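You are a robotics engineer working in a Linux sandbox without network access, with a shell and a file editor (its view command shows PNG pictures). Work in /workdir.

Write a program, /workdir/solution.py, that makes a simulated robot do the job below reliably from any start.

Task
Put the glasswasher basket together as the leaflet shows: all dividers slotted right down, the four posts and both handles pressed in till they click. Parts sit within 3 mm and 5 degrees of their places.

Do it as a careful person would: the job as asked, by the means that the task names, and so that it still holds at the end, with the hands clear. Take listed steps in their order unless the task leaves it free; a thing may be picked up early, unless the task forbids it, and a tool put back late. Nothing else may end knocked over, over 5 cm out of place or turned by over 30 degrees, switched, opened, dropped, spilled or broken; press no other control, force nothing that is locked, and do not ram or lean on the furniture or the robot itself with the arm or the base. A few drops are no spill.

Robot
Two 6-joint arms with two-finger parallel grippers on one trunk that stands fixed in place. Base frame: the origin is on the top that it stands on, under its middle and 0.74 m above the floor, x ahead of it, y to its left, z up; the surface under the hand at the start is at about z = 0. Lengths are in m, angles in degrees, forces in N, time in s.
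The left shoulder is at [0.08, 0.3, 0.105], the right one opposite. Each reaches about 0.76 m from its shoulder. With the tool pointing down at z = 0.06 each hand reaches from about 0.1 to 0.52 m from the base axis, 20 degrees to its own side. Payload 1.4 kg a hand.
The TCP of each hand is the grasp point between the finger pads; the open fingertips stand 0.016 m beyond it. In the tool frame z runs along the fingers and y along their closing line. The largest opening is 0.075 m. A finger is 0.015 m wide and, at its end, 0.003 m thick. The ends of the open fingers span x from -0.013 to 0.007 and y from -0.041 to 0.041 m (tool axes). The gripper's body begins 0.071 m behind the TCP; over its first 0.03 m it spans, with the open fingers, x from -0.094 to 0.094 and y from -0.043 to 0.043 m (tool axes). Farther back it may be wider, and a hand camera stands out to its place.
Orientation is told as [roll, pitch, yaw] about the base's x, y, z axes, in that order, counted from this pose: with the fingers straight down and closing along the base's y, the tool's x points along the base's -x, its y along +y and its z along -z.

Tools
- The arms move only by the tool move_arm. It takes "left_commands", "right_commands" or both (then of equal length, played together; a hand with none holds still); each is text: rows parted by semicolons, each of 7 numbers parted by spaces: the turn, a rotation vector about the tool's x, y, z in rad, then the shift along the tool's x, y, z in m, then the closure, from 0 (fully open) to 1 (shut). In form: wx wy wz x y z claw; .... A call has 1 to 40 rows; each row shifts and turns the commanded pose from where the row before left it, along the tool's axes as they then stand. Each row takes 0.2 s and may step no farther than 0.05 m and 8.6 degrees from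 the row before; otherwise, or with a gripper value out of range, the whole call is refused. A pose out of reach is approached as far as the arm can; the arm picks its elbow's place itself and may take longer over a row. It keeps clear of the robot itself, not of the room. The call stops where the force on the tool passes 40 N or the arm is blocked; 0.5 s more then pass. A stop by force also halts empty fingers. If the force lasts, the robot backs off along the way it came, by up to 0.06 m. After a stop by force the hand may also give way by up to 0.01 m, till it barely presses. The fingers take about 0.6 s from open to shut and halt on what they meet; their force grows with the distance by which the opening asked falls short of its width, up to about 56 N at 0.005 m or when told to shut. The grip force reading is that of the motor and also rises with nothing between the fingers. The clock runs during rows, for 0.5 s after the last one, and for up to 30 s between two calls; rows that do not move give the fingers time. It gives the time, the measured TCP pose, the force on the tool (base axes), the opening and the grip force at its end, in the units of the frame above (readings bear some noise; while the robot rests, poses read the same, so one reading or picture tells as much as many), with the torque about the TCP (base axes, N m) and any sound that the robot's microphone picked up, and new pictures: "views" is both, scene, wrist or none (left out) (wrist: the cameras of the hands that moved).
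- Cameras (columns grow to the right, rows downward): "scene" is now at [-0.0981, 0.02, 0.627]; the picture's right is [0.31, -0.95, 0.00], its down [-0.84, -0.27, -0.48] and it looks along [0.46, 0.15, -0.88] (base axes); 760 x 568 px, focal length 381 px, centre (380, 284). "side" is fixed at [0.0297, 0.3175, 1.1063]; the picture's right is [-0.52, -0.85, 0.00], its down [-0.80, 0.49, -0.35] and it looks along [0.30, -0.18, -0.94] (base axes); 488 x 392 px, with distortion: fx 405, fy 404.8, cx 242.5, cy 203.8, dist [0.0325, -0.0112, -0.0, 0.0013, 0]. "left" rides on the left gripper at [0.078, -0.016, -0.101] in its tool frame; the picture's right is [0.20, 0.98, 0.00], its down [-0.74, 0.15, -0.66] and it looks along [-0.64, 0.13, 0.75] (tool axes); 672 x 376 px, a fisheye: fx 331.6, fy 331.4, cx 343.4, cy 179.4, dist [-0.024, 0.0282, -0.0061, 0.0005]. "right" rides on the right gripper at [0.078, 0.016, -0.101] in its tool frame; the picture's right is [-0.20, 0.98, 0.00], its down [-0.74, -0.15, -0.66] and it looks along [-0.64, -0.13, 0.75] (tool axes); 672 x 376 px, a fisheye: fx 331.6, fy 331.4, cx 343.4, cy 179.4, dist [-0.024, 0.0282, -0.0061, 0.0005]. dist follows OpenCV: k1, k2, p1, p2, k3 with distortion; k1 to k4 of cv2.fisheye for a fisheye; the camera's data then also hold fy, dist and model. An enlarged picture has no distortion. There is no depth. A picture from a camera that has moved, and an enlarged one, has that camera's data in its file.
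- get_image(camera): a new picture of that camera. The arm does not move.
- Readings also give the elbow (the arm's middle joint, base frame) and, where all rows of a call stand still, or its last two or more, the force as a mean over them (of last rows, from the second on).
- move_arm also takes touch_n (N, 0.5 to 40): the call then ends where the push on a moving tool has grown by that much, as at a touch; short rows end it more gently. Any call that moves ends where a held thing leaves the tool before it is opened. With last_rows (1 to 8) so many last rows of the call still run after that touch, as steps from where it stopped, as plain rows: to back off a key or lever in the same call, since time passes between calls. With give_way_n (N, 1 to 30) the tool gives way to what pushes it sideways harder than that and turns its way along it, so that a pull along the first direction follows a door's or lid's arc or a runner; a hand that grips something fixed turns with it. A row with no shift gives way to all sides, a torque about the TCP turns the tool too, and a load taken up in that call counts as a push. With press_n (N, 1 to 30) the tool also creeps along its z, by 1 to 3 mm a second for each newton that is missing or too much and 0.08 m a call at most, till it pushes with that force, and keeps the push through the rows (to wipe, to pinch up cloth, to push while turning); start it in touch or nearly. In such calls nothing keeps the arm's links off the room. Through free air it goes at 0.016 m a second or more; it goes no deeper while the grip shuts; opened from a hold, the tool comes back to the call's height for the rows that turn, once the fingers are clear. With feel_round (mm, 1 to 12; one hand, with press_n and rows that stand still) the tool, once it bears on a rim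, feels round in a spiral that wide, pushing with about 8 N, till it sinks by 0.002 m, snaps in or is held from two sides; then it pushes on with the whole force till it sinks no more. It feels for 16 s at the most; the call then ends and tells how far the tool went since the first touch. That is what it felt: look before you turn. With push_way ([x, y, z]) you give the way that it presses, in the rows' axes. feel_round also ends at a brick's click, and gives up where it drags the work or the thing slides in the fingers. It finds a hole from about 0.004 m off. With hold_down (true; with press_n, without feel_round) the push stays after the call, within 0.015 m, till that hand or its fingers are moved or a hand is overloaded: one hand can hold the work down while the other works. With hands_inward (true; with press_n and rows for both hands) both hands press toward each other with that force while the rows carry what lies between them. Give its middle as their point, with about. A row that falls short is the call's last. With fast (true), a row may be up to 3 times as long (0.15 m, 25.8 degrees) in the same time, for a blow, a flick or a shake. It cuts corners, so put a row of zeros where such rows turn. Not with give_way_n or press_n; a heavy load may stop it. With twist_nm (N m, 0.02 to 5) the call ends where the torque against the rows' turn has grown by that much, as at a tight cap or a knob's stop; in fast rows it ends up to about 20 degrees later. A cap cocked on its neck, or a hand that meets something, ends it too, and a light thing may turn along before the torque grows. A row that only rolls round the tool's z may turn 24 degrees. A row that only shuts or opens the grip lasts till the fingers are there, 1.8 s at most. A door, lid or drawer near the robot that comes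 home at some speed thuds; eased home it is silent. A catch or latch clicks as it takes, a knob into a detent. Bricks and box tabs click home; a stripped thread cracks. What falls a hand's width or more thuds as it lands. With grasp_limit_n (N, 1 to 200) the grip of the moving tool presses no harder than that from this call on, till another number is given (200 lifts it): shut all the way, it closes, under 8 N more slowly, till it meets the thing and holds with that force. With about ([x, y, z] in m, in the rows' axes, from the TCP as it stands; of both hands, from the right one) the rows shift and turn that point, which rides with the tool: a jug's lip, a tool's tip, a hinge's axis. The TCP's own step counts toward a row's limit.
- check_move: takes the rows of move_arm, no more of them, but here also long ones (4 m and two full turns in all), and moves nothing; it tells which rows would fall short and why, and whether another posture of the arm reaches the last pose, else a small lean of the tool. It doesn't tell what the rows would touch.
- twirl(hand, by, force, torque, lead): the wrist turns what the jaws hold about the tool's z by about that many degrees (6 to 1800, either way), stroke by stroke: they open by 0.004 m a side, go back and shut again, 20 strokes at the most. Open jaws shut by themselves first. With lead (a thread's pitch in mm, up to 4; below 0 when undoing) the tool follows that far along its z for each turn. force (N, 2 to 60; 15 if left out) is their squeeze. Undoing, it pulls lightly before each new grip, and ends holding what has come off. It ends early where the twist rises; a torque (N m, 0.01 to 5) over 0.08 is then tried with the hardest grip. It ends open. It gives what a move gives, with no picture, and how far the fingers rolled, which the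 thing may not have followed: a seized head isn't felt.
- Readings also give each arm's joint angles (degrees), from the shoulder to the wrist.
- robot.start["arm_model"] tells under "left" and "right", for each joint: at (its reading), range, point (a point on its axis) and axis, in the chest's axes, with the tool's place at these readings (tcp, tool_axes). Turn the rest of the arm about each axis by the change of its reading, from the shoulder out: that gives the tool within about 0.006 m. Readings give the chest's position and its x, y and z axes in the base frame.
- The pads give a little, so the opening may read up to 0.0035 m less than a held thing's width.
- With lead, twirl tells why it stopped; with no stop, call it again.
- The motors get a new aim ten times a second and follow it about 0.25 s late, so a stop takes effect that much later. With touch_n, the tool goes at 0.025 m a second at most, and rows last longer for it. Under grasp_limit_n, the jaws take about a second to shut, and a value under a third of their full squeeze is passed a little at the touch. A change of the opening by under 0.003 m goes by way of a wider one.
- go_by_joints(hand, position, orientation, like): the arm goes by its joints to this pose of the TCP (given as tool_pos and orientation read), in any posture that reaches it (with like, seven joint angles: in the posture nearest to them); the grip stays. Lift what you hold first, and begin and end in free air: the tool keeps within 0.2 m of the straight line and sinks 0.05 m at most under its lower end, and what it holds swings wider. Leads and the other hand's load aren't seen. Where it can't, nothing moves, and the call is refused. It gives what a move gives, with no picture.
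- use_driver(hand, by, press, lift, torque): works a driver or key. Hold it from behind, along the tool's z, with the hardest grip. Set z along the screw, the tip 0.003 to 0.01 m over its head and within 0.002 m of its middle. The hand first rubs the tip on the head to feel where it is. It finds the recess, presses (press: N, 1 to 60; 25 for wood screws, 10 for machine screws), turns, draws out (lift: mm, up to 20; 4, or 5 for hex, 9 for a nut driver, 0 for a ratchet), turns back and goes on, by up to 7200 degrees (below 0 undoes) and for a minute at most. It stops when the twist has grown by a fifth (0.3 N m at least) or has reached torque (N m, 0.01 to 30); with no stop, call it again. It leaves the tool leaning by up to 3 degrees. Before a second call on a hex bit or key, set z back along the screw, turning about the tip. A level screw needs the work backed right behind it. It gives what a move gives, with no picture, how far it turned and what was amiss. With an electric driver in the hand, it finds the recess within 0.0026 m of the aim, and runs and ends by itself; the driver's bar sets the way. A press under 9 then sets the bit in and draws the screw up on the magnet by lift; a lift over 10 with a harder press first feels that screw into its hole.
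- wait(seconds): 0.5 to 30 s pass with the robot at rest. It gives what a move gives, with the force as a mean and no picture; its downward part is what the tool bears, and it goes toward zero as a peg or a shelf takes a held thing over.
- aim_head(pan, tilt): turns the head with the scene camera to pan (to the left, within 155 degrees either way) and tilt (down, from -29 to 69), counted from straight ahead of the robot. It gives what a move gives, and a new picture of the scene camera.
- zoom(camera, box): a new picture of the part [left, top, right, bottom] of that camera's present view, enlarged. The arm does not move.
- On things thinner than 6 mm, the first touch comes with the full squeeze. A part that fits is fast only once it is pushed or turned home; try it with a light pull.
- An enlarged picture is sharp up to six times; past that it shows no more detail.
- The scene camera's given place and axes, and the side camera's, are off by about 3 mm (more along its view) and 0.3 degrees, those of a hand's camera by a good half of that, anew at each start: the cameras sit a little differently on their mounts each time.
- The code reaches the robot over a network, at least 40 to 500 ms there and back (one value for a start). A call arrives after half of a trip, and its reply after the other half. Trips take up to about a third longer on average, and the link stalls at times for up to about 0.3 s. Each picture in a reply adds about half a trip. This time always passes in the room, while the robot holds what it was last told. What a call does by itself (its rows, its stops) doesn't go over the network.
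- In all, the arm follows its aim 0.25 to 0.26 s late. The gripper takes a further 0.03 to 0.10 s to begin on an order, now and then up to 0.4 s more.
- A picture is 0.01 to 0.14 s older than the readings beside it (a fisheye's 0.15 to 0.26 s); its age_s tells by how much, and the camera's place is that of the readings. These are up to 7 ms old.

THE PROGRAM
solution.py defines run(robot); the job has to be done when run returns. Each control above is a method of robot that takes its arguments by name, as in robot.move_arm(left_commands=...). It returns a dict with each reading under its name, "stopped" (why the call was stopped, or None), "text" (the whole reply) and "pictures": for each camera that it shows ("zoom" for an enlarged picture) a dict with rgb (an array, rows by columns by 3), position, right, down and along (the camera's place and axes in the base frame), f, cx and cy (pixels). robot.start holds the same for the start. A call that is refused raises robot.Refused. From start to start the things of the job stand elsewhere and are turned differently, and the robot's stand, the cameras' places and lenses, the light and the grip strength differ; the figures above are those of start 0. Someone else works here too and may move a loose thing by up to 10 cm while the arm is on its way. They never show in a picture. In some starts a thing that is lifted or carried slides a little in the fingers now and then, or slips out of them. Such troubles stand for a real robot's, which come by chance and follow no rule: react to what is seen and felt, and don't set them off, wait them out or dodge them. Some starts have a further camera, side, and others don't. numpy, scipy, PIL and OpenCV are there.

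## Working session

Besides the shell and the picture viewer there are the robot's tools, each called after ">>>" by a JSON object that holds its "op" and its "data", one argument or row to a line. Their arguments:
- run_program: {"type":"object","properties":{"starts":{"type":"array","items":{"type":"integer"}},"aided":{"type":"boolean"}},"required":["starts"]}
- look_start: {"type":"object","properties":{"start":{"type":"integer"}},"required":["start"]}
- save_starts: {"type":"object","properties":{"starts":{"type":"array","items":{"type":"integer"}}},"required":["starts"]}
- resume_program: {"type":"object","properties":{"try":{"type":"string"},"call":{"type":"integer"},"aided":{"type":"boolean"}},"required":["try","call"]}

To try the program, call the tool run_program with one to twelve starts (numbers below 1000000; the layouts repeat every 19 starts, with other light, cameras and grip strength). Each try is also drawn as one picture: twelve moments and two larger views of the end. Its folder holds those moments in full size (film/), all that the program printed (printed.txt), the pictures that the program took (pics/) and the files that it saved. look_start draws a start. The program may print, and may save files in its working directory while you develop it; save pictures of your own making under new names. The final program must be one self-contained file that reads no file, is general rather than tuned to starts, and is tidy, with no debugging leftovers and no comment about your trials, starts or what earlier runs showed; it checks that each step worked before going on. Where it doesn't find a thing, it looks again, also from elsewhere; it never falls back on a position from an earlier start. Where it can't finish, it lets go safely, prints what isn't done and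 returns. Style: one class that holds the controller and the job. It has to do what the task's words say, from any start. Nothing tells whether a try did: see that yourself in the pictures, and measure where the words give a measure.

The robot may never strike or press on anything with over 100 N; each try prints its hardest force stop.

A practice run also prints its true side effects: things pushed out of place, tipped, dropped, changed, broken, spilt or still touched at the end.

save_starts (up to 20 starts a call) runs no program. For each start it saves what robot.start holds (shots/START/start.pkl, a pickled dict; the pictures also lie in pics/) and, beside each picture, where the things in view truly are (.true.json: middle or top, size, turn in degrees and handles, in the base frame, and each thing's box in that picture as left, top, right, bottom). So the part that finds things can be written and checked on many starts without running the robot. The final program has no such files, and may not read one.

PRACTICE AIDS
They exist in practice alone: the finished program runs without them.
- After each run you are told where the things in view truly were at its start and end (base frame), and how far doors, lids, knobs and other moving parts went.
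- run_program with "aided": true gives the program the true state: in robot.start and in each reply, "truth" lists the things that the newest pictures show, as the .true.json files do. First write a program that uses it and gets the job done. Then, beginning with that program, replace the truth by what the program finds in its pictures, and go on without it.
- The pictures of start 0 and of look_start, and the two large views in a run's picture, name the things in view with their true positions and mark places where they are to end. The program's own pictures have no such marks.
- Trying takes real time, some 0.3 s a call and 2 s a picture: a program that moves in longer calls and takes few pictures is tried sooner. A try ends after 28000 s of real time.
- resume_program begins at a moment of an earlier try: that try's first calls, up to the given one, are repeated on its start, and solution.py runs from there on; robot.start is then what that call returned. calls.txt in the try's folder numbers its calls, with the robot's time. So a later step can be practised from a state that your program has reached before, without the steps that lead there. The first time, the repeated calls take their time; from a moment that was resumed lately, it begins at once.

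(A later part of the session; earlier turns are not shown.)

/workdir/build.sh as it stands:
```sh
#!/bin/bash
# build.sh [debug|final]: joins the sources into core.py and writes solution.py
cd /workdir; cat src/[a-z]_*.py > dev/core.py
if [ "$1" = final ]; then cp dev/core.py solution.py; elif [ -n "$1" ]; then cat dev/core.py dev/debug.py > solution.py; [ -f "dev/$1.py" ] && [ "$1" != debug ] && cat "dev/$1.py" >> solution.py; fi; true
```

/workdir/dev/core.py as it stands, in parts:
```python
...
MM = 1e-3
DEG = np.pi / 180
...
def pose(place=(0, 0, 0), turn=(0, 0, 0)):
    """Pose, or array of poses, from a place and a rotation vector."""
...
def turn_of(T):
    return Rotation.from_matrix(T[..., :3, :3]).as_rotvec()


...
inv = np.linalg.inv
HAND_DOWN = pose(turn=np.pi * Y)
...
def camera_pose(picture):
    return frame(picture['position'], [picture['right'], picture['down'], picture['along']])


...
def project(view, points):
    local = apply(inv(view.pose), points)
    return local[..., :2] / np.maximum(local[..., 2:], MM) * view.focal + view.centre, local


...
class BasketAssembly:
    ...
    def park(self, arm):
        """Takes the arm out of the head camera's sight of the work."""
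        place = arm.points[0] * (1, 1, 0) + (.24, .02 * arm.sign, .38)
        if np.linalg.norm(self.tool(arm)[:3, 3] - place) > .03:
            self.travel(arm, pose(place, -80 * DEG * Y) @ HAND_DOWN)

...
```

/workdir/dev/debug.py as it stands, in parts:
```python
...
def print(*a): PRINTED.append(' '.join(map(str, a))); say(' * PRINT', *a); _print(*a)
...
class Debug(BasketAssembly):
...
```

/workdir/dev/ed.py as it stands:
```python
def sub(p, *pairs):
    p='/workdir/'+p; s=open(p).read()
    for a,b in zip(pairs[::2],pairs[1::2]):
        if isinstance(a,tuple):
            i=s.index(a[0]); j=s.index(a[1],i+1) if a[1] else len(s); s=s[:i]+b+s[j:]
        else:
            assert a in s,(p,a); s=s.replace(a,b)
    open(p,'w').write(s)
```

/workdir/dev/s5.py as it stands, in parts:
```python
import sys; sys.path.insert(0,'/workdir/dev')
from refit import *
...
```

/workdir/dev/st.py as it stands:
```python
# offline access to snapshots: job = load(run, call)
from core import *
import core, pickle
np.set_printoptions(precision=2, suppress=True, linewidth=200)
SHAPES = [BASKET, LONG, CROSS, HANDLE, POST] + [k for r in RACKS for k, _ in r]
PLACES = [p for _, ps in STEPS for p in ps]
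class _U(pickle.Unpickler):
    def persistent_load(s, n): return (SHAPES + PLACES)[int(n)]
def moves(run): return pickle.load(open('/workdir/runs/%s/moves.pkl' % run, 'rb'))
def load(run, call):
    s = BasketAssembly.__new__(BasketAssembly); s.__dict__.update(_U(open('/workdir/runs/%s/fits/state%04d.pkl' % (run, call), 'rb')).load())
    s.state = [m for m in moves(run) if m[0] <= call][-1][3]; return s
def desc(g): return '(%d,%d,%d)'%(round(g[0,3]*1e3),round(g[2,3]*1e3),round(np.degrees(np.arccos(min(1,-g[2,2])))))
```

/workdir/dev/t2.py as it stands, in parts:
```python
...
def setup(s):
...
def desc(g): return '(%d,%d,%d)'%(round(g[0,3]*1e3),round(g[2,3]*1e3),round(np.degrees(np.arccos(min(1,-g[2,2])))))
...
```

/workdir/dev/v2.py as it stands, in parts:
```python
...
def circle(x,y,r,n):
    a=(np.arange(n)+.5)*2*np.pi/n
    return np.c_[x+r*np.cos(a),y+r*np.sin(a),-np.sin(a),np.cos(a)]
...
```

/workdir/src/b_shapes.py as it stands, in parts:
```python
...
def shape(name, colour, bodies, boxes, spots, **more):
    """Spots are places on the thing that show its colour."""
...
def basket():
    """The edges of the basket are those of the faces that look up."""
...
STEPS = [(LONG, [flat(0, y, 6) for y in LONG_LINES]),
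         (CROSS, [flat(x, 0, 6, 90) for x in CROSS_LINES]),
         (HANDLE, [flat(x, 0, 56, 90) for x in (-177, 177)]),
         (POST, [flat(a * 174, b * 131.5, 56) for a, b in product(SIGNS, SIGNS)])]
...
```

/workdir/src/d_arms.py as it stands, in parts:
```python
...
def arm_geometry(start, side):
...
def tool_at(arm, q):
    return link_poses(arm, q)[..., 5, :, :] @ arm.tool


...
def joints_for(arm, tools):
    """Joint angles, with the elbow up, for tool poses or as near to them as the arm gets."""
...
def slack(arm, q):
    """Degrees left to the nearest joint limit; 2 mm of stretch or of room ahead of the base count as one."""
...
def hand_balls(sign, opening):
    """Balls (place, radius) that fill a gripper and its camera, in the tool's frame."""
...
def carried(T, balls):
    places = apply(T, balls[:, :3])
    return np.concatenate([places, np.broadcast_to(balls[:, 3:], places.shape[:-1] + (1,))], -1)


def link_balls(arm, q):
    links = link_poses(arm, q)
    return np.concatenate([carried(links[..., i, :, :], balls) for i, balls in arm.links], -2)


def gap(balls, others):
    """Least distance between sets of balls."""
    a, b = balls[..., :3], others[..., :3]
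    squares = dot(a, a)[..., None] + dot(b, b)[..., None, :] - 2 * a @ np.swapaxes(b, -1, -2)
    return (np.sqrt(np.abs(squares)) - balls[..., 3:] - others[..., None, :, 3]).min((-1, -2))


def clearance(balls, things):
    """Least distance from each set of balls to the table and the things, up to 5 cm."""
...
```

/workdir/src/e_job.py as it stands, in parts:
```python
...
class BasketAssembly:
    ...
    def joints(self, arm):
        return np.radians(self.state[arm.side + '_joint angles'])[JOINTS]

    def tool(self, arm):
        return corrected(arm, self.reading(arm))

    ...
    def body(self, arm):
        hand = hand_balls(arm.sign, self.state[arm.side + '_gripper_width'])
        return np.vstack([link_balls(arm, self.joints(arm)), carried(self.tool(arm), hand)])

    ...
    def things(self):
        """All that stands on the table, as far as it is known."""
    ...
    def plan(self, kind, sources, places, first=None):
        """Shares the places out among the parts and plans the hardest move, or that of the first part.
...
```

```bash
cd /workdir && python3 - <<'E'
import sys; sys.path.insert(0,'/workdir/dev')
from ed import sub
sub('src/e_job.py',"return np.vstack([link_balls(arm, self.joints(arm)), carried(self.tool(arm), hand)])","return np.vstack([arm.foot, link_balls(arm, self.joints(arm)), carried(self.tool(arm), hand)])")
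E
./build.sh; cd dev; cat > t3.py <<'E'
# planner on layouts with random hand errors and (optionally) the whole work turned/shifted:  t3.py MODE seeds...
from t2 import *
from multiprocessing import Pool
def plan_all(job):
    out=[]; worst=0
    for kind,places in STEPS:
        pan=[p for p in job.pans if any(k is kind for k,_ in p.parts)][0]; places=list(places)
        while places:
            try:
                idx=[i for i,(k,T) in enumerate(pan.parts) if k is kind]
                p=job.plan(kind,[pan.pose@pan.parts[i][1] for i in idx],places); txt='%s%s %.1f'%(p.arm.side[0],desc(p.grip),p.cost); c=p.cost
                del pan.parts[idx[p.source]]
                if p.goal is not p.place:
                    job.loose=[(kind,p.place)]; txt+=' R'
                    p=job.plan(kind,[job.basket@p.place]+[pan.pose@T for k,T in pan.parts if k is kind],places,0); txt+=' AGAIN'*(p.goal is not p.place)
                    job.loose=[]
                place=p.goal
            except RuntimeError as e: out.append(kind.name[:5]+' FAIL%d'%len(places)); break
            places=[q for q in places if q is not place]
            if c>17 or 'AGAIN' in txt: out.append(kind.name[:5]+' '+txt)
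            job.seated.append((kind,place))
    return out
def make(mode,seed):
    r=np.random.default_rng(seed); s=16 if mode=='16' else seed%19 if mode in('same','near') else int(r.choice([1,2,3,4,5,6,8,10,11,12,13,14,15,17,18]))
    while True:
        job=setup(s); M=pose()
        if mode=='near': M=pose([r.normal()*.015,r.normal()*.03,0],r.normal()*3*DEG*Z)
        if mode=='turn':
            a=r.choice([-1,1])*r.uniform(15,48); c=job.basket[:3,3]*1
            M=pose([r.uniform(.3,.38),-a/44*r.uniform(.05,.18),0])@pose(turn=a*DEG*Z)@pose(-c)
        job.basket=M@job.basket; job.fixtures[1]=(job.fixtures[1][0],M@job.fixtures[1][1])
        for p in job.pans: p.pose=M@p.pose
        feet=np.array([(.06,.3,.03,.06),(.06,-.3,.03,.06),(-.02,0,.03,.05)])
        if mode!='turn' or clearance(feet+(0,0,.04,0),[t for t in job.things() if t is not job.fixtures[0]])>0 and max(np.hypot(*(p.pose[:2,3]-(.08,.3*np.sign(p.pose[1,3])))) for p in job.pans)<.58: break
    for a in job.arms: a.twist=r.normal(size=3)*1.7*DEG; a.offset=r.normal(size=3)*4*MM
    return s,job
def one(a):
    s,job=make(*a); o=plan_all(job)
    return a[1],s,'B(%.2f,%.2f,%d) H(%.2f,%.2f) P(%.2f,%.2f)'%(*job.basket[:2,3],turn_of(job.basket)[2]/DEG,*job.pans[0].pose[:2,3],*job.pans[1].pose[:2,3]),o
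if __name__=='__main__':
    R=Pool(2).map(one,[(sys.argv[1],s) for s in range(int(sys.argv[2]),int(sys.argv[3]))],1)
    for r in R:
        if any('FAIL' in x or 'AGAIN' in x for x in r[3]) or len(sys.argv)>4: print(*r)
    print('failed',sum(any('FAIL' in x for x in r[3]) for r in R),'of',len(R))
E
export OMP_NUM_THREADS=1; python3 t3.py 16 0 12 v; python3 t3.py same 0 38
```

```text
0 16 B(0.35,0.13,-142) H(0.65,0.35) P(0.18,-0.17) ['cross FAIL1', 'handl l(-56,63,63) 18.5']
1 16 B(0.35,0.13,-142) H(0.65,0.35) P(0.18,-0.17) []
2 16 B(0.35,0.13,-142) H(0.65,0.35) P(0.18,-0.17) ['handl FAIL1']
3 16 B(0.35,0.13,-142) H(0.65,0.35) P(0.18,-0.17) ['long  FAIL1', 'cross FAIL1', 'handl FAIL1']
4 16 B(0.35,0.13,-142) H(0.65,0.35) P(0.18,-0.17) ['cross FAIL1']
5 16 B(0.35,0.13,-142) H(0.65,0.35) P(0.18,-0.17) ['cross FAIL1', 'handl l(-56,63,63) 23.7']
6 16 B(0.35,0.13,-142) H(0.65,0.35) P(0.18,-0.17) []
7 16 B(0.35,0.13,-142) H(0.65,0.35) P(0.18,-0.17) ['handl l(-56,63,63) 21.1']
8 16 B(0.35,0.13,-142) H(0.65,0.35) P(0.18,-0.17) ['long  l(-80,53,35) 24.0', 'cross FAIL1', 'handl FAIL1']
9 16 B(0.35,0.13,-142) H(0.65,0.35) P(0.18,-0.17) ['cross FAIL1']
10 16 B(0.35,0.13,-142) H(0.65,0.35) P(0.18,-0.17) ['cross FAIL1', 'handl l(-56,63,63) 21.5']
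11 16 B(0.35,0.13,-142) H(0.65,0.35) P(0.18,-0.17) []
failed 8 of 12
16 16 B(0.35,0.13,-142) H(0.65,0.35) P(0.18,-0.17) ['cross FAIL1']
35 16 B(0.35,0.13,-142) H(0.65,0.35) P(0.18,-0.17) ['cross FAIL1']
failed 2 of 38
```

```bash
cd /workdir/dev && python3 - <<'E'
from core import *
import pickle,glob
ims=[]
for s in (0,16,3,1,2,4,5):
    st=pickle.load(open(f'/workdir/shots/{s}/start.pkl','rb'))
    if 'side' not in st['pictures']: continue
    p=st['pictures']['side']; print(s,p['position'],p['rgb'].shape)
    k=3; im=cv2.resize(p['rgb'][:,:,::-1],None,fx=k,fy=k,interpolation=cv2.INTER_CUBIC)
    v=Record(pose=camera_pose(p),focal=p['f'],centre=np.array([p['cx'],p['cy']]))
    P=lambda x:tuple(int(a) for a in (project(v,np.array([x],float))[0][0]+.5)*k)
    for z in (0,.1,.2,.3):
        c=[(-.11,-.03),(.03,-.03),(.03,.03),(-.11,.03)]
        for a,b in zip(c,c[1:]+c[:1]): cv2.line(im,P((*a,z)),P((*b,z)),(0,255,0),1)
    for y in (-.3,.3):
        for dy in (-.07,0,.07): cv2.circle(im,P((.06,y+dy,0)),3,(0,0,255),-1)
    c=np.array(P((0,-.08,.1))); lo=np.maximum(c-(320,280),0); ims.append(cv2.copyMakeBorder(im[lo[1]:lo[1]+560,lo[0]:lo[0]+640],0,560,0,640,0)[:560,:640])
    if len(ims)==2: break
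cv2.imwrite('/tmp/m.png',np.hstack(ims))
E
```

```text
0 [0.0297 0.3175 1.1063] (392, 488, 3)
16 [0.3943 0.4157 1.4784] (392, 488, 3)
```

View /tmp/m.png

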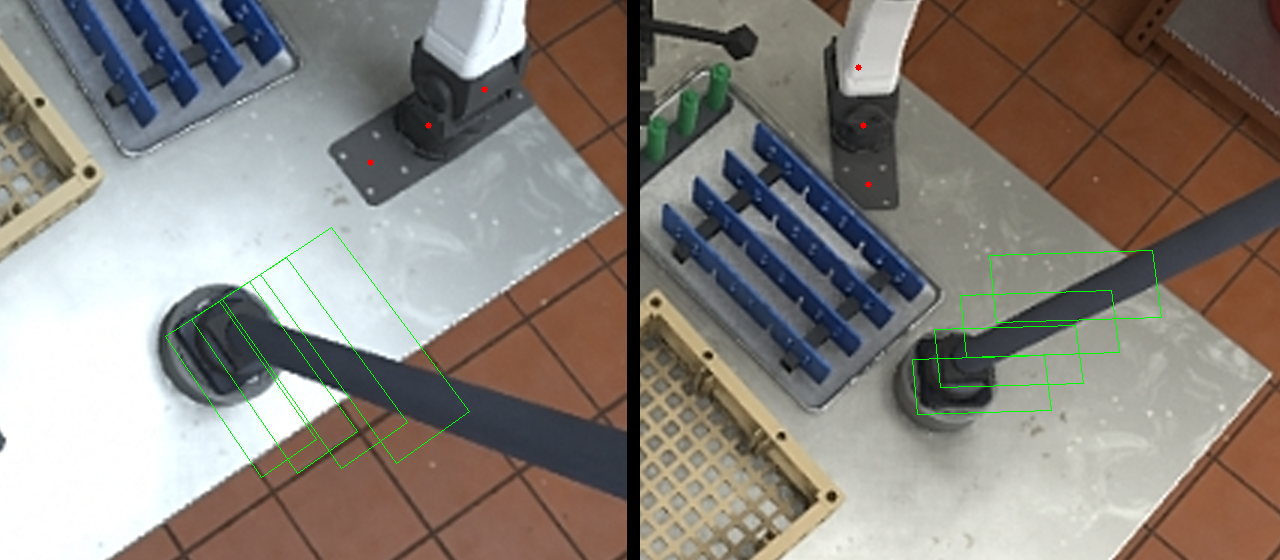

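```bash
cd /workdir && cat > dev/exp3.py <<'E'


def run(robot):
    job = Debug(robot); job.fixtures = []
    for arm in job.arms: job.park(arm)
    r = np.random.default_rng(1); out = []
    while len(out) < 700:
        arm = job.arms[r.integers(2)]
        p = np.array([r.uniform(.04, .27), r.uniform(-.45, .45), r.choice([.057, .08, .1, .13, .17])])
        d = p - arm.points[0]; yaw = np.arctan2(d[1], d[0]) + r.uniform(-90, 90) * DEG
        T = pose(p, yaw * Z) @ pose(turn=-r.uniform(0, 55) * DEG * Y) @ HAND_DOWN
        q = joints_for(arm, T)
        if slack(arm, q) < 2: continue
        balls = np.vstack([carried(T, hand_balls(arm.sign, .02)), link_balls(arm, q)[7:]])
        line = np.array([(0.03, y, z, 0) for y in np.linspace(-.36, .36, 13) for z in (.05, .1)] + [(0, 0, z, 0) for z in (.15, .2, .25, .3)])
        if gap(balls, line) > .07: continue
        q0 = joints_for(arm, arm.command); way = [arm.command] + list(tool_at(arm, q0 + np.linspace(0, 1, 6)[1:, None] * (q - q0)))
        steps = inv(way[:-1]) @ way[1:]
        text = '; '.join(' '.join('%.5f' % v for v in row) for row in np.c_[turn_of(steps), steps[:, :3, 3], np.full(5, .7)])
        try: res = robot.check_move(**{arm.side + '_commands': text})['text']
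        except robot.Refused as e: res = 'REFUSED ' + str(e)
        out.append((arm.side, T, q, res))
    pickle.dump(out, open('probe.pkl', 'wb'))
E
./build.sh exp3
```

```text
(no output)
```

>>> {"op": "run_program", "data": {
  "starts": [1],
  "aided": true
}}

```text
start 1: the program ran to its end; ended at 207 s after 704 calls; force stops 0; side effects: none; picture: runs/021_start1/film.png
truly, at the start (base frame, m): glasswasher basket middle [0.294, -0.005, 0.036], turned -94.0 degrees; long divider middle [0.348, 0.349, 0.034], turned 3.0 degrees; long divider middle [0.35, 0.299, 0.034], turned 3.0 degrees; cross divider middle [0.289, -0.278, 0.034], turned -93.0 degrees; cross divider middle [0.287, -0.323, 0.034], turned -93.0 degrees; cross divider middle [0.284, -0.368, 0.034], turned -93.0 degrees; cross divider middle [0.282, -0.413, 0.034], turned -93.0 degrees; stacking post middle [0.472, -0.288, 0.052], turned -93.0 degrees; stacking post middle [0.469, -0.333, 0.052], turned -93.0 degrees; stacking post middle [0.467, -0.378, 0.052], turned -93.0 degrees; stacking post middle [0.465, -0.423, 0.052], turned -93.0 degrees; basket handle middle [0.259, 0.414, 0.039], turned -87.0 degrees; basket handle middle [0.429, 0.423, 0.039], turned -87.0 degrees; basket handle pan middle [0.347, 0.364, 0.012], turned -87.0 degrees; basket post pan middle [0.328, -0.348, 0.012], turned -93.0 degrees; glasswasher basket leaflet middle [0.568, -0.001, 0.133], turned -90.0 degrees
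truly, at the end (base frame, m): glasswasher basket middle [0.294, -0.005, 0.036], turned -94.0 degrees; long divider middle [0.348, 0.349, 0.034], turned 3.0 degrees; long divider middle [0.35, 0.299, 0.034], turned 3.0 degrees; cross divider middle [0.289, -0.278, 0.034], turned -93.0 degrees; cross divider middle [0.287, -0.323, 0.034], turned -93.0 degrees; cross divider middle [0.284, -0.368, 0.034], turned -93.0 degrees; cross divider middle [0.282, -0.413, 0.034], turned -93.0 degrees; stacking post middle [0.472, -0.288, 0.052], turned -93.0 degrees; stacking post middle [0.469, -0.333, 0.052], turned -93.0 degrees; stacking post middle [0.467, -0.378, 0.052], turned -93.0 degrees; stacking post middle [0.465, -0.423, 0.052], turned -93.0 degrees; basket handle middle [0.259, 0.414, 0.039], turned -87.0 degrees; basket handle middle [0.429, 0.423, 0.039], turned -87.0 degrees; basket handle pan middle [0.347, 0.364, 0.012], turned -87.0 degrees; basket post pan middle [0.328, -0.348, 0.012], turned -93.0 degrees
```

```bash
cd /workdir/dev && python3 - <<'E'
from st import *
import collections,re
out=pickle.load(open('/workdir/runs/021_start1/probe.pkl','rb'))
print(collections.Counter(re.sub(r'[\d.]+','#',o[3].split('\n')[0])[:150] for o in out).most_common(6))
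print([o[3][:400] for o in out if 'body' in o[3]][:2])
E
```

```text
[('every row is in reach', 483), ("left hand would fall short: row # (row #: the arm would meet the robot's body; short by # m and # degrees; no clear posture reaches the last pose from", 81), ("right hand would fall short: row # (row #: the arm would meet the robot's body; short by # m and # degrees; no clear posture reaches the last pose fro", 69), ("left hand would fall short: row #, # (row #: the arm would meet the robot's body; short by # m and # degrees; no clear posture reaches the last pose f", 18), ("right hand would fall short: row #, # (row #: the arm would meet the robot's body; short by # m and # degrees; no clear posture reaches the last pose ", 17), ('right hand would fall short: row # (row #: the arm would meet the other arm; short by # m and # degrees; no clear posture reaches the last pose from h', 15)]
["right hand would fall short: row 5 (row 5: the arm would meet the robot's body; short by 0.04 m and 4.0 degrees; no clear posture reaches the last pose from here; it does with the tool turned by [-7.0, 12.0, 7.0] degrees about the base axes)", "right hand would fall short: row 5 (row 5: the arm would meet the robot's body; short by 0.045 m and 9.0 degrees; no clear posture reaches the last pose from here)"]
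```

```bash
cd /workdir/dev && python3 - <<'E'
from st import *
from scipy.optimize import minimize
out=[o for o in pickle.load(open('/workdir/runs/021_start1/probe.pkl','rb')) if 'other arm' not in o[3] and ('body' in o[3] or 'every' in o[3])]
st0=pickle.load(open('/workdir/shots/1/start.pkl','rb')); arms={s:arm_geometry(st0,s) for s in('left','right')}
y=np.array(['body' in o[3] for o in out])
H=np.array([carried(T,hand_balls(arms[s].sign,.022)) for s,T,q,_ in out]); L=np.array([link_balls(arms[s],q) for s,T,q,_ in out])
sg=np.array([arms[o[0]].sign for o in out]); H[:,:,1]*=sg[:,None]; L[:,:,1]*=sg[:,None]
im=np.full((760,1400,3),255,np.uint8)
def P(p,k): return (int(350+700*k-p[1]*700+(0 if k==0 else 0)),int(380-p[0]*1200)) if k==0 else (int(1050-p[1]*700),int(700-p[2]*1800))
for h,hit in zip(H,y):
    for k in (0,1): cv2.circle(im,P(h[-1],k),3,(0,0,255) if hit else (0,170,0),-1)
for k in (0,1):
    for p in ((.06,.3,.06),(.06,-.3,.06),(0,0,.105)): cv2.drawMarker(im,P(p,k),(0,0,0))
cv2.imwrite('/tmp/m.png',im)
def box(B,c,h):
    d=np.abs(B[...,:3]-c)-h; return (np.linalg.norm(np.maximum(d,0),axis=-1)+np.minimum(d.max(-1),0)-B[...,3])
def seg(B,a,b):
    t=np.clip(((B[...,:3]-a)@(b-a))/((b-a)@(b-a)),0,1); return np.linalg.norm(B[...,:3]-a-t[...,None]*(b-a),axis=-1)-B[...,3]
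A=np.concatenate([H,L[:,7:]],1)
def terms(p):
    B=A.copy(); B[:,H.shape[1]-1,3]+=p[0]
    foot=np.minimum(*[box(B,np.array([.06,s*.3,0]),np.array([p[1],p[2],p[3]])).min(1) for s in (1,-1)])
    mast=np.minimum(seg(B,np.array([p[4],0,.1]),np.array([p[4]-p[5],0,.6])).min(1)-p[6], seg(B,np.array([0,0,0.]),np.array([0,0,p[7]])).min(1)-p[8])
    own=gap(B[:,:H.shape[1]],L[:,:7])-p[9]
    return np.c_[foot,mast,own]
def loss(p): return np.logaddexp(0,np.where(y,1,-1)*terms(p).min(1)/.004).sum()
p0=np.array([0,.04,.1,.04,0,.17,.03,.1,.05,-.015])
r=minimize(loss,p0,method='Powell',options=dict(maxfev=1500)); p=r.x; print(np.round(p*1e3),r.fun); t=terms(p); g=t.min(1)
print('wrong',((g<0)!=y).sum(),'of',len(y),'hits by term',np.bincount(t[y].argmin(1)),'missed hits',np.round(np.sort(g[y])[-10:]*1e3),'false',np.round(np.sort(g[~y])[:10]*1e3))
E
```

```text
[  -9. 2628.  130.   39.    0.  227.   27.   81.   45.   -1.] 101.25527984025827
wrong 49 of 672 hits by term [ 14  54 121] missed hits [ 4.  6.  7.  7.  9.  9. 10. 10. 13. 15.] false [-13.  -8.  -5.  -5.  -4.  -3.  -3.  -3.  -3.  -2.]
```

View /tmp/m.png

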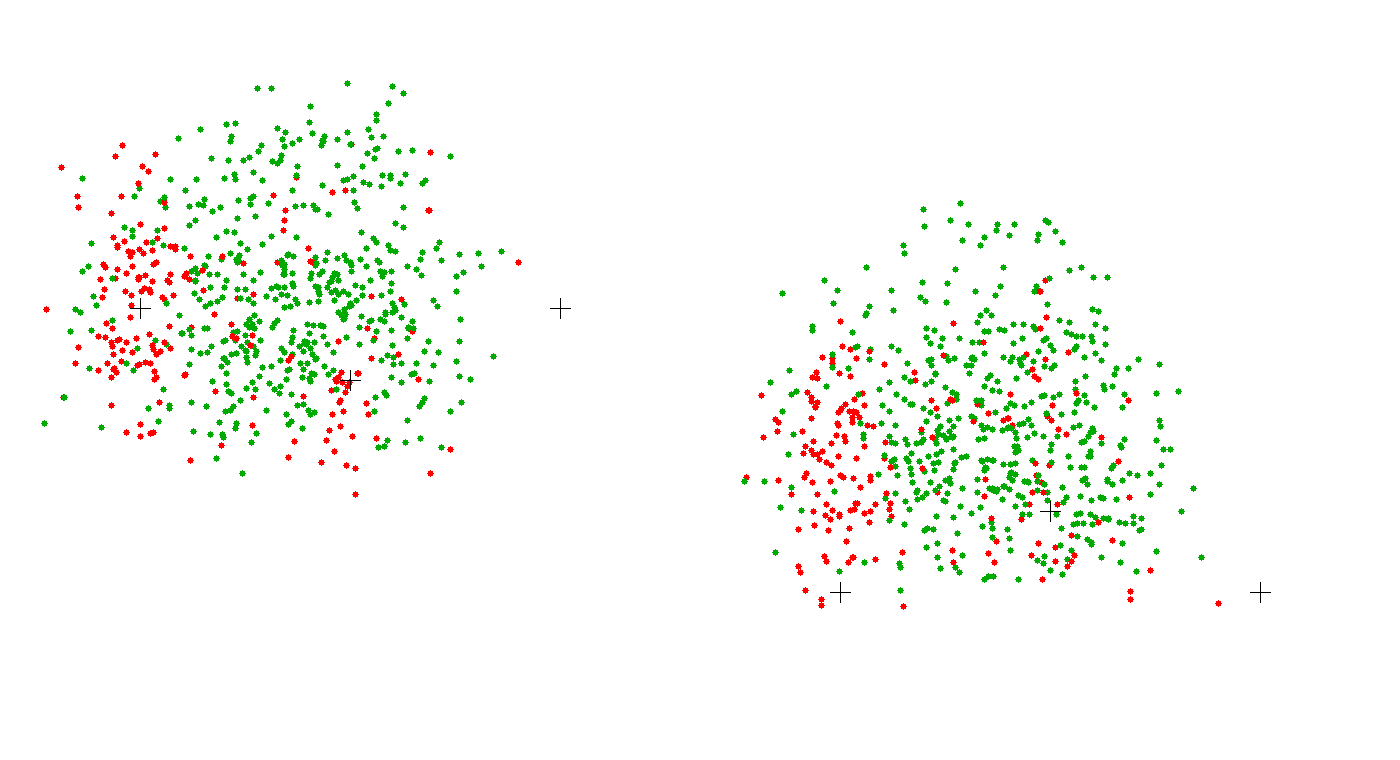

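```bash
cd /workdir && wc -l src/*.py && cat src/a_geometry.py src/b_shapes.py
```

```text
   71 src/a_geometry.py
  187 src/b_shapes.py
  286 src/c_vision.py
  143 src/d_arms.py
  426 src/e_job.py
  292 src/f_steps.py
 1405 total
"""Puts the glasswasher basket together: long dividers, cross dividers, handles, posts.

Things are found by their colour and measured by fitting the edges of their known shapes to
pictures.  The same fits tell where each hand truly is, which its readings do not.  A part
that no single arm can both fetch and fit is first stood in a place that both reach.  Poses are 4 x 4
matrices in metres; the drawings of the shapes are in millimetres.
"""
from contextlib import suppress
from functools import reduce
from itertools import product
from types import SimpleNamespace as Record

import cv2
import numpy as np
from scipy.optimize import linear_sum_assignment
from scipy.spatial.transform import Rotation

MM = 1e-3
DEG = np.pi / 180
X, Y, Z = np.eye(3)
SIGNS = (-1, 1)


# ---------------------------------------------------------------- poses

def unit(v):
    return v / (np.linalg.norm(v, axis=-1, keepdims=True) + 1e-12)


def dot(a, b):
    return (a * b).sum(-1)


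def pose(place=(0, 0, 0), turn=(0, 0, 0)):
    """Pose, or array of poses, from a place and a rotation vector."""
    place, turn = np.broadcast_arrays(np.array(place, float), np.array(turn, float))
    T = np.zeros(place.shape[:-1] + (4, 4))
    rotations = Rotation.from_rotvec(turn.reshape(-1, 3).copy()).as_matrix()
    T[..., :3, :3] = rotations.reshape(place.shape + (3,))
    T[..., :3, 3] = place
    T[..., 3, 3] = 1
    return T


def turn_of(T):
    return Rotation.from_matrix(T[..., :3, :3]).as_rotvec()


def frame(place, axes):
    return pose(place, Rotation.from_matrix(np.transpose(axes)).as_rotvec())


def apply(T, points):
    return np.asarray(points) @ np.swapaxes(T[..., :3, :3], -1, -2) + (
        T[:3, 3] if T.ndim == 2 else T[..., None, :3, 3])


def flat(x, y, z=0, yaw=0):
    return pose(np.multiply((x, y, z), MM), yaw * DEG * Z)


def between(A, B, step, angle=6 * DEG):
    """Poses on the straight way from A to B, without A."""
    shift, turn = (inv(A) @ B)[:3, 3], turn_of(inv(A) @ B)
    count = int(max(np.linalg.norm(shift) / step, np.linalg.norm(turn) / angle)) + 1
    share = np.arange(1, count + 1)[:, None] / count
    return list(A @ pose(share * shift, share * turn))


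inv = np.linalg.inv
HAND_DOWN = pose(turn=np.pi * Y)


# ---------------------------------------------------------------- shapes
# An edge sample holds its place, its direction, the normals of the two faces that meet in it
# and the radius by which it is rounded.  A box holds its middle and its half sizes.

def along(corners, step):
    """Places and directions along an anticlockwise outline."""
    corners = np.array(corners, float)
    samples = []
    for a, b in zip(corners, np.roll(corners, -1, 0)):
        count = round(np.linalg.norm(b - a) / step)
        samples += [np.r_[a + (b - a) * (i + .5) / count, unit(b - a)] for i in range(count)]
    return np.array(samples)


def round_hole(x, y, radius, count):
    angle = (np.arange(count) + .5) * 2 * np.pi / count
    cos, sin = np.cos(angle), np.sin(angle)
    return np.c_[x + radius * cos, y + radius * sin, sin, -cos]


def rectangle(x, y, half_x, half_y):
    return [(x + a * half_x, y + b * half_y) for a, b in ((-1, -1), (1, -1), (1, 1), (-1, 1))]


def mirrored(half):
    return half + [(-x, z) for x, z in half[::-1]]


def plate(outline, holes, half, rounding=0):
    """Edges and inside test of an upright plate."""
    def lifted(flat_vectors):
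        return flat_vectors[:, :1] * X + flat_vectors[:, 1:2] * Z

    samples = np.vstack([along(outline, 4)] + [round_hole(*hole, 8) for hole in holes])
    places, ways = lifted(samples), lifted(samples[:, 2:])
    edges = [np.r_[place + side * (half - rounding) * Y - rounding * out, way, out, side * Y, rounding]
             for place, way, out in zip(places, ways, np.cross(Y, ways)) for side in SIGNS]
    corners = lifted(np.array(outline))
    normals = np.cross(Y, unit(np.roll(corners, -1, 0) - corners))
    edges += [np.r_[corner + y * Y - rounding * (a + b), Y, a, b, rounding]
              for corner, a, b in zip(corners, np.roll(normals, 1, 0), normals) if np.cross(b, a)[1] > 0
              for y in np.linspace(-half, half, int(half / 2) + 4)[1:-1]]
    mask = np.zeros((400, 1600), np.uint8)
    cv2.fillPoly(mask, [np.int32(np.array(outline) * 4 + (800, 40))], 1)
    for x, z, radius in holes:
        cv2.circle(mask, (int(x * 4 + 800), int(z * 4 + 40)), int(radius * 4), 0, -1)

    def inside(p):
        column = np.clip(p[..., 0] * 4 + 800.5, 0, 1599).astype(int)
        row = np.clip(p[..., 2] * 4 + 40.5, 0, 399).astype(int)
        return (mask[row, column] > 0) & (np.abs(p[..., 1]) < half)
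    return np.array(edges), inside


def turned(profile, x=0):
    """Edges and inside test of an upright round thing; the profile lists (radius, height)."""
    profile = np.array(profile, float)
    steps = np.diff(profile, axis=0)
    normals = unit(steps[:, ::-1] * (1, -1))
    edges = []
    for cos, sin, *_ in round_hole(0, 0, 1, 24):
        plane = np.array([(cos, sin, 0), Z])
        edges += [np.r_[x * X + corner @ plane, -sin, cos, 0, a @ plane, b @ plane, 0]
                  for corner, a, b in zip(profile[1:], normals, normals[1:])
                  if a[0] * b[1] > a[1] * b[0]]
    for (radius, low), (flare, height) in zip(profile, steps):
        if flare == 0:
            edges += [np.r_[x, 0, z, Z, a, np.cross(Z, a), radius]
                      for z in np.arange(low + 1, low + height, 2) for a in (X, Y, -X, -Y)]

    def inside(p):
        heights = profile[:, 1] + 1e-6 * np.arange(len(profile))
        return np.hypot(p[..., 0] - x, p[..., 1]) < np.interp(p[..., 2], heights, profile[:, 0])
    return np.array(edges), inside


def shape(name, colour, bodies, boxes, spots, **more):
    """Spots are places on the thing that show its colour."""
    edges = np.vstack([edges for edges, _ in bodies])
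    edges[:, [0, 1, 2, 12]] *= MM
    return Record(name=name, colour=colour, edges=edges, boxes=np.array(boxes) * MM,
                  inside=[inside for _, inside in bodies if inside],
                  spots=np.array(spots) * MM, **more)


def part(name, colour, bodies, boxes, spots, thickness, holds, tilts, turns, **more):
    """A part with its grips (poses of the hand on it), its symmetries and balls that fill it.
    Its ends are what has to find a channel or a hole, its entry is how far it goes down from
    there, and its play is how many degrees it may turn in the fingers about each axis."""
    grips = [flat(x, 0, z) @ pose(turn=-tilt * DEG * Y) @ HAND_DOWN
             for (x, z), tilt in product(holds, tilts)]
    balls = []
    for x, _, z, half_x, half_y, half_z in boxes:
        spread = [np.linspace(-1, 1, int(half / 12) + 2) * max(half - half_y, 0)
                  for half in (half_x, half_z)]
        balls += [(x + a, 0, z + b, half_y) for a, b in product(*spread)]
    return shape(name, colour, bodies, boxes, spots, thickness=thickness * MM,
                 grips=np.array(grips), balls=np.unique(balls, axis=0) * MM,
                 turns=np.array([flat(0, 0, 0, 360 * i / turns) for i in range(turns)]), **more)


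def divider(name, colour, half, slots, slots_up, cells, holds):
    notch = [(-5.5, 0), (-2.4, 7), (-2.4, 30), (2.4, 30), (2.4, 7), (5.5, 0)]
    cuts = [(slot + x, z) for slot in slots for x, z in notch]
    end = [(half - 2.7, 0), (half, 57), (half - 3, 60)]
    outline = end + [(x, 60 - z) for x, z in cuts[::-1]] if slots_up else cuts + end
    holes = [(cell + x, z, 5.5) for cell in cells for x in (-13, 13) for z in (22, 38)]
    spots = [(x, 0, z) for x in np.linspace(6 - half, half - 6, 5) for z in (12, 55)]
    return part(name, colour, [plate(mirrored(outline), holes, 2)], [(0, 0, 30, half, 2, 30)],
                spots, 4, [(x, 53) for x in holds], range(0, 51, 5), 2,
                pins=False, ends=np.outer(SIGNS, half * MM * X), entry=66 * MM, play=(.3, 3, .3))


def handle():
    outline = mirrored([(47.1, 52), (47.1, 16), (62.7, 16), (62.7, 66)])
    pin = [(0, 0), (3.2, 0), (4.3, 2), (4.3, 16), (0, 16)]
    bodies = [plate(outline, [], 6.8, 2.4)] + [turned(pin, side * 55) for side in SIGNS]
    boxes = [(0, 0, 59, 63, 7, 7)] + [(side * 55, 0, 33, 8, 7, 33) for side in SIGNS]
    spots = [(x, 0, z) for x in (-57, 57) for z in (35, 61)] + [(x, 0, 61) for x in (-20, 20)]
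    return part('handle', 'red', bodies, boxes, spots, 14,
                [(x, 63) for x in range(-56, 57, 8)], (0, 10, 20, 30, 40, 50, 57, 63), 2,
                pins=True, ends=np.outer(SIGNS, 55 * MM * X), entry=16 * MM, play=(1, 2, .3))


def post():
    profile = [(0, 0), (4, 0), (5.2, 2), (5.2, 16), (9.4, 16), (10, 16.6),
               (10, 84.5), (5, 85), (4, 92), (0, 92)]
    return part('post', 'green', [turned(profile)], [(0, 0, 46, 10, 10, 46)],
                [(0, 0, z) for z in (30, 55, 80)], 20,
                [(0, z) for z in (46, 61, 76)], range(10, 61, 10), 24,
                pins=True, ends=np.zeros((1, 3)), entry=16 * MM, play=(1, .7, .3))


def rack(half_length, half_width, top, slots=()):
    """A dark bar in a pan, with slots or holes for the parts."""
    ends = [-half_length, *(slot + side * 2.6 for slot in slots for side in SIGNS), half_length]
    boxes = [((a + b) / 2, 0, top / 2 + 2, (b - a) / 2, half_width, top / 2 - 2)
             for a, b in zip(ends[::2], ends[1::2])]
    bodies = [plate(rectangle(x, z, half_x, half_z), [], half_y) for x, _, z, half_x, half_y, half_z in boxes]
    return shape('rack', 'dark', bodies, boxes, [(x, 0, top) for x in np.linspace(-.9, .9, 4) * half_length])


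def basket():
    """The edges of the basket are those of the faces that look up."""
    outer, inner = along(rectangle(0, 0, 185.2, 142.5), 6), along(rectangle(0, 0, 169.1, 126.6), 6)
    rim = np.vstack([outer, inner * (1, 1, -1, -1)])
    rim = rim[(np.abs(rim[:, 0]) < 158) | (np.abs(rim[:, 1]) < 116)]
    sockets = np.vstack([round_hole(a * x, b * y, radius, 16) for a, b in product(SIGNS, SIGNS)
                         for x, y, radius in ((174, 131.5, 5.5), (177, 55, 4.6))])
    floor = np.vstack([along(rectangle((i - 7) * 22.53, (j - 5.5) * 21.08, 7.87, 7.37), 15)
                       for i, j in product(range(15), range(12))]) * (1, 1, -1, -1)
    edges = [(x, y, z, dx, dy, 0, dy, -dx, 0, 0, 0, 1, 0)
             for samples, z in ((rim, 71.7), (sockets, 72), (floor, 6)) for x, y, dx, dy in samples]
    boxes = []
    for side in SIGNS:
        boxes += [(0, side * 134.5, 36, 184.5, 7.5, 35), (side * 177, 0, 36, 7.5, 142, 35)]
        boxes += [(x, side * 122, 38, 7, 5, 32) for x in CROSS_LINES]
        boxes += [(side * 164, y, 38, 5, 7, 32) for y in LONG_LINES]
    spots = [(x, y, z) for x, y, *_ in along(rectangle(0, 0, 178, 136), 45) for z in (10, 72)]
    return shape('basket', 'beige', [(np.array(edges), None)], boxes, spots)


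LONG_LINES, CROSS_LINES = (-42.2, 42.2), (-101.4, -33.8, 33.8, 101.4)
BASKET, HANDLE, POST = basket(), handle(), post()
LONG = divider('long divider', 'white', 167, CROSS_LINES[2:], True, (-134.2, -67.6, 0, 67.6, 134.2),
               (-125, -80, -55, -15, 0, 15, 55, 80, 125))
CROSS = divider('cross divider', 'blue', 123, LONG_LINES[1:], False, (-83.5, 0, 83.5),
                (-85, -65, -18, -9, 0, 9, 18, 65, 85))

# The leaflet's steps, each with the places of its parts in the basket.
STEPS = [(LONG, [flat(0, y, 6) for y in LONG_LINES]),
         (CROSS, [flat(x, 0, 6, 90) for x in CROSS_LINES]),
         (HANDLE, [flat(x, 0, 56, 90) for x in (-177, 177)]),
         (POST, [flat(a * 174, b * 131.5, 56) for a, b in product(SIGNS, SIGNS)])]

# The racks of the two pans, and how they hold the parts.
ROW = (-67.5, -22.5, 22.5, 67.5)
RACKS = [[(rack(160, 12, 22), flat(0, 55))]
         + [(rack(40.5, 7.8, 24, (-25, 25)), flat(x, -40, 0, 90)) for x in (-70, 70)],
         [(rack(85, 13.7, 22), flat(140, 0, 0, 90))]
         + [(rack(83.3, 8, 23.5, ROW), flat(x, 0, 0, 90)) for x in (-125, 40)]]
STOCKS = [[(LONG, flat(0, y, 4)) for y in (-65, -15)] + [(HANDLE, flat(x, 55, 6)) for x in (-85, 85)],
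          [(CROSS, flat(-43, y, 4)) for y in ROW] + [(POST, flat(140, y, 6)) for y in ROW]]
PAN = Record(boxes=np.array([(0, 0, 2, 185, 100, 2)] + [(0, side * 96, 12, 185, 4, 12) for side in SIGNS]
                            + [(side * 181, 0, 12, 4, 100, 12) for side in SIGNS]) * MM)
```

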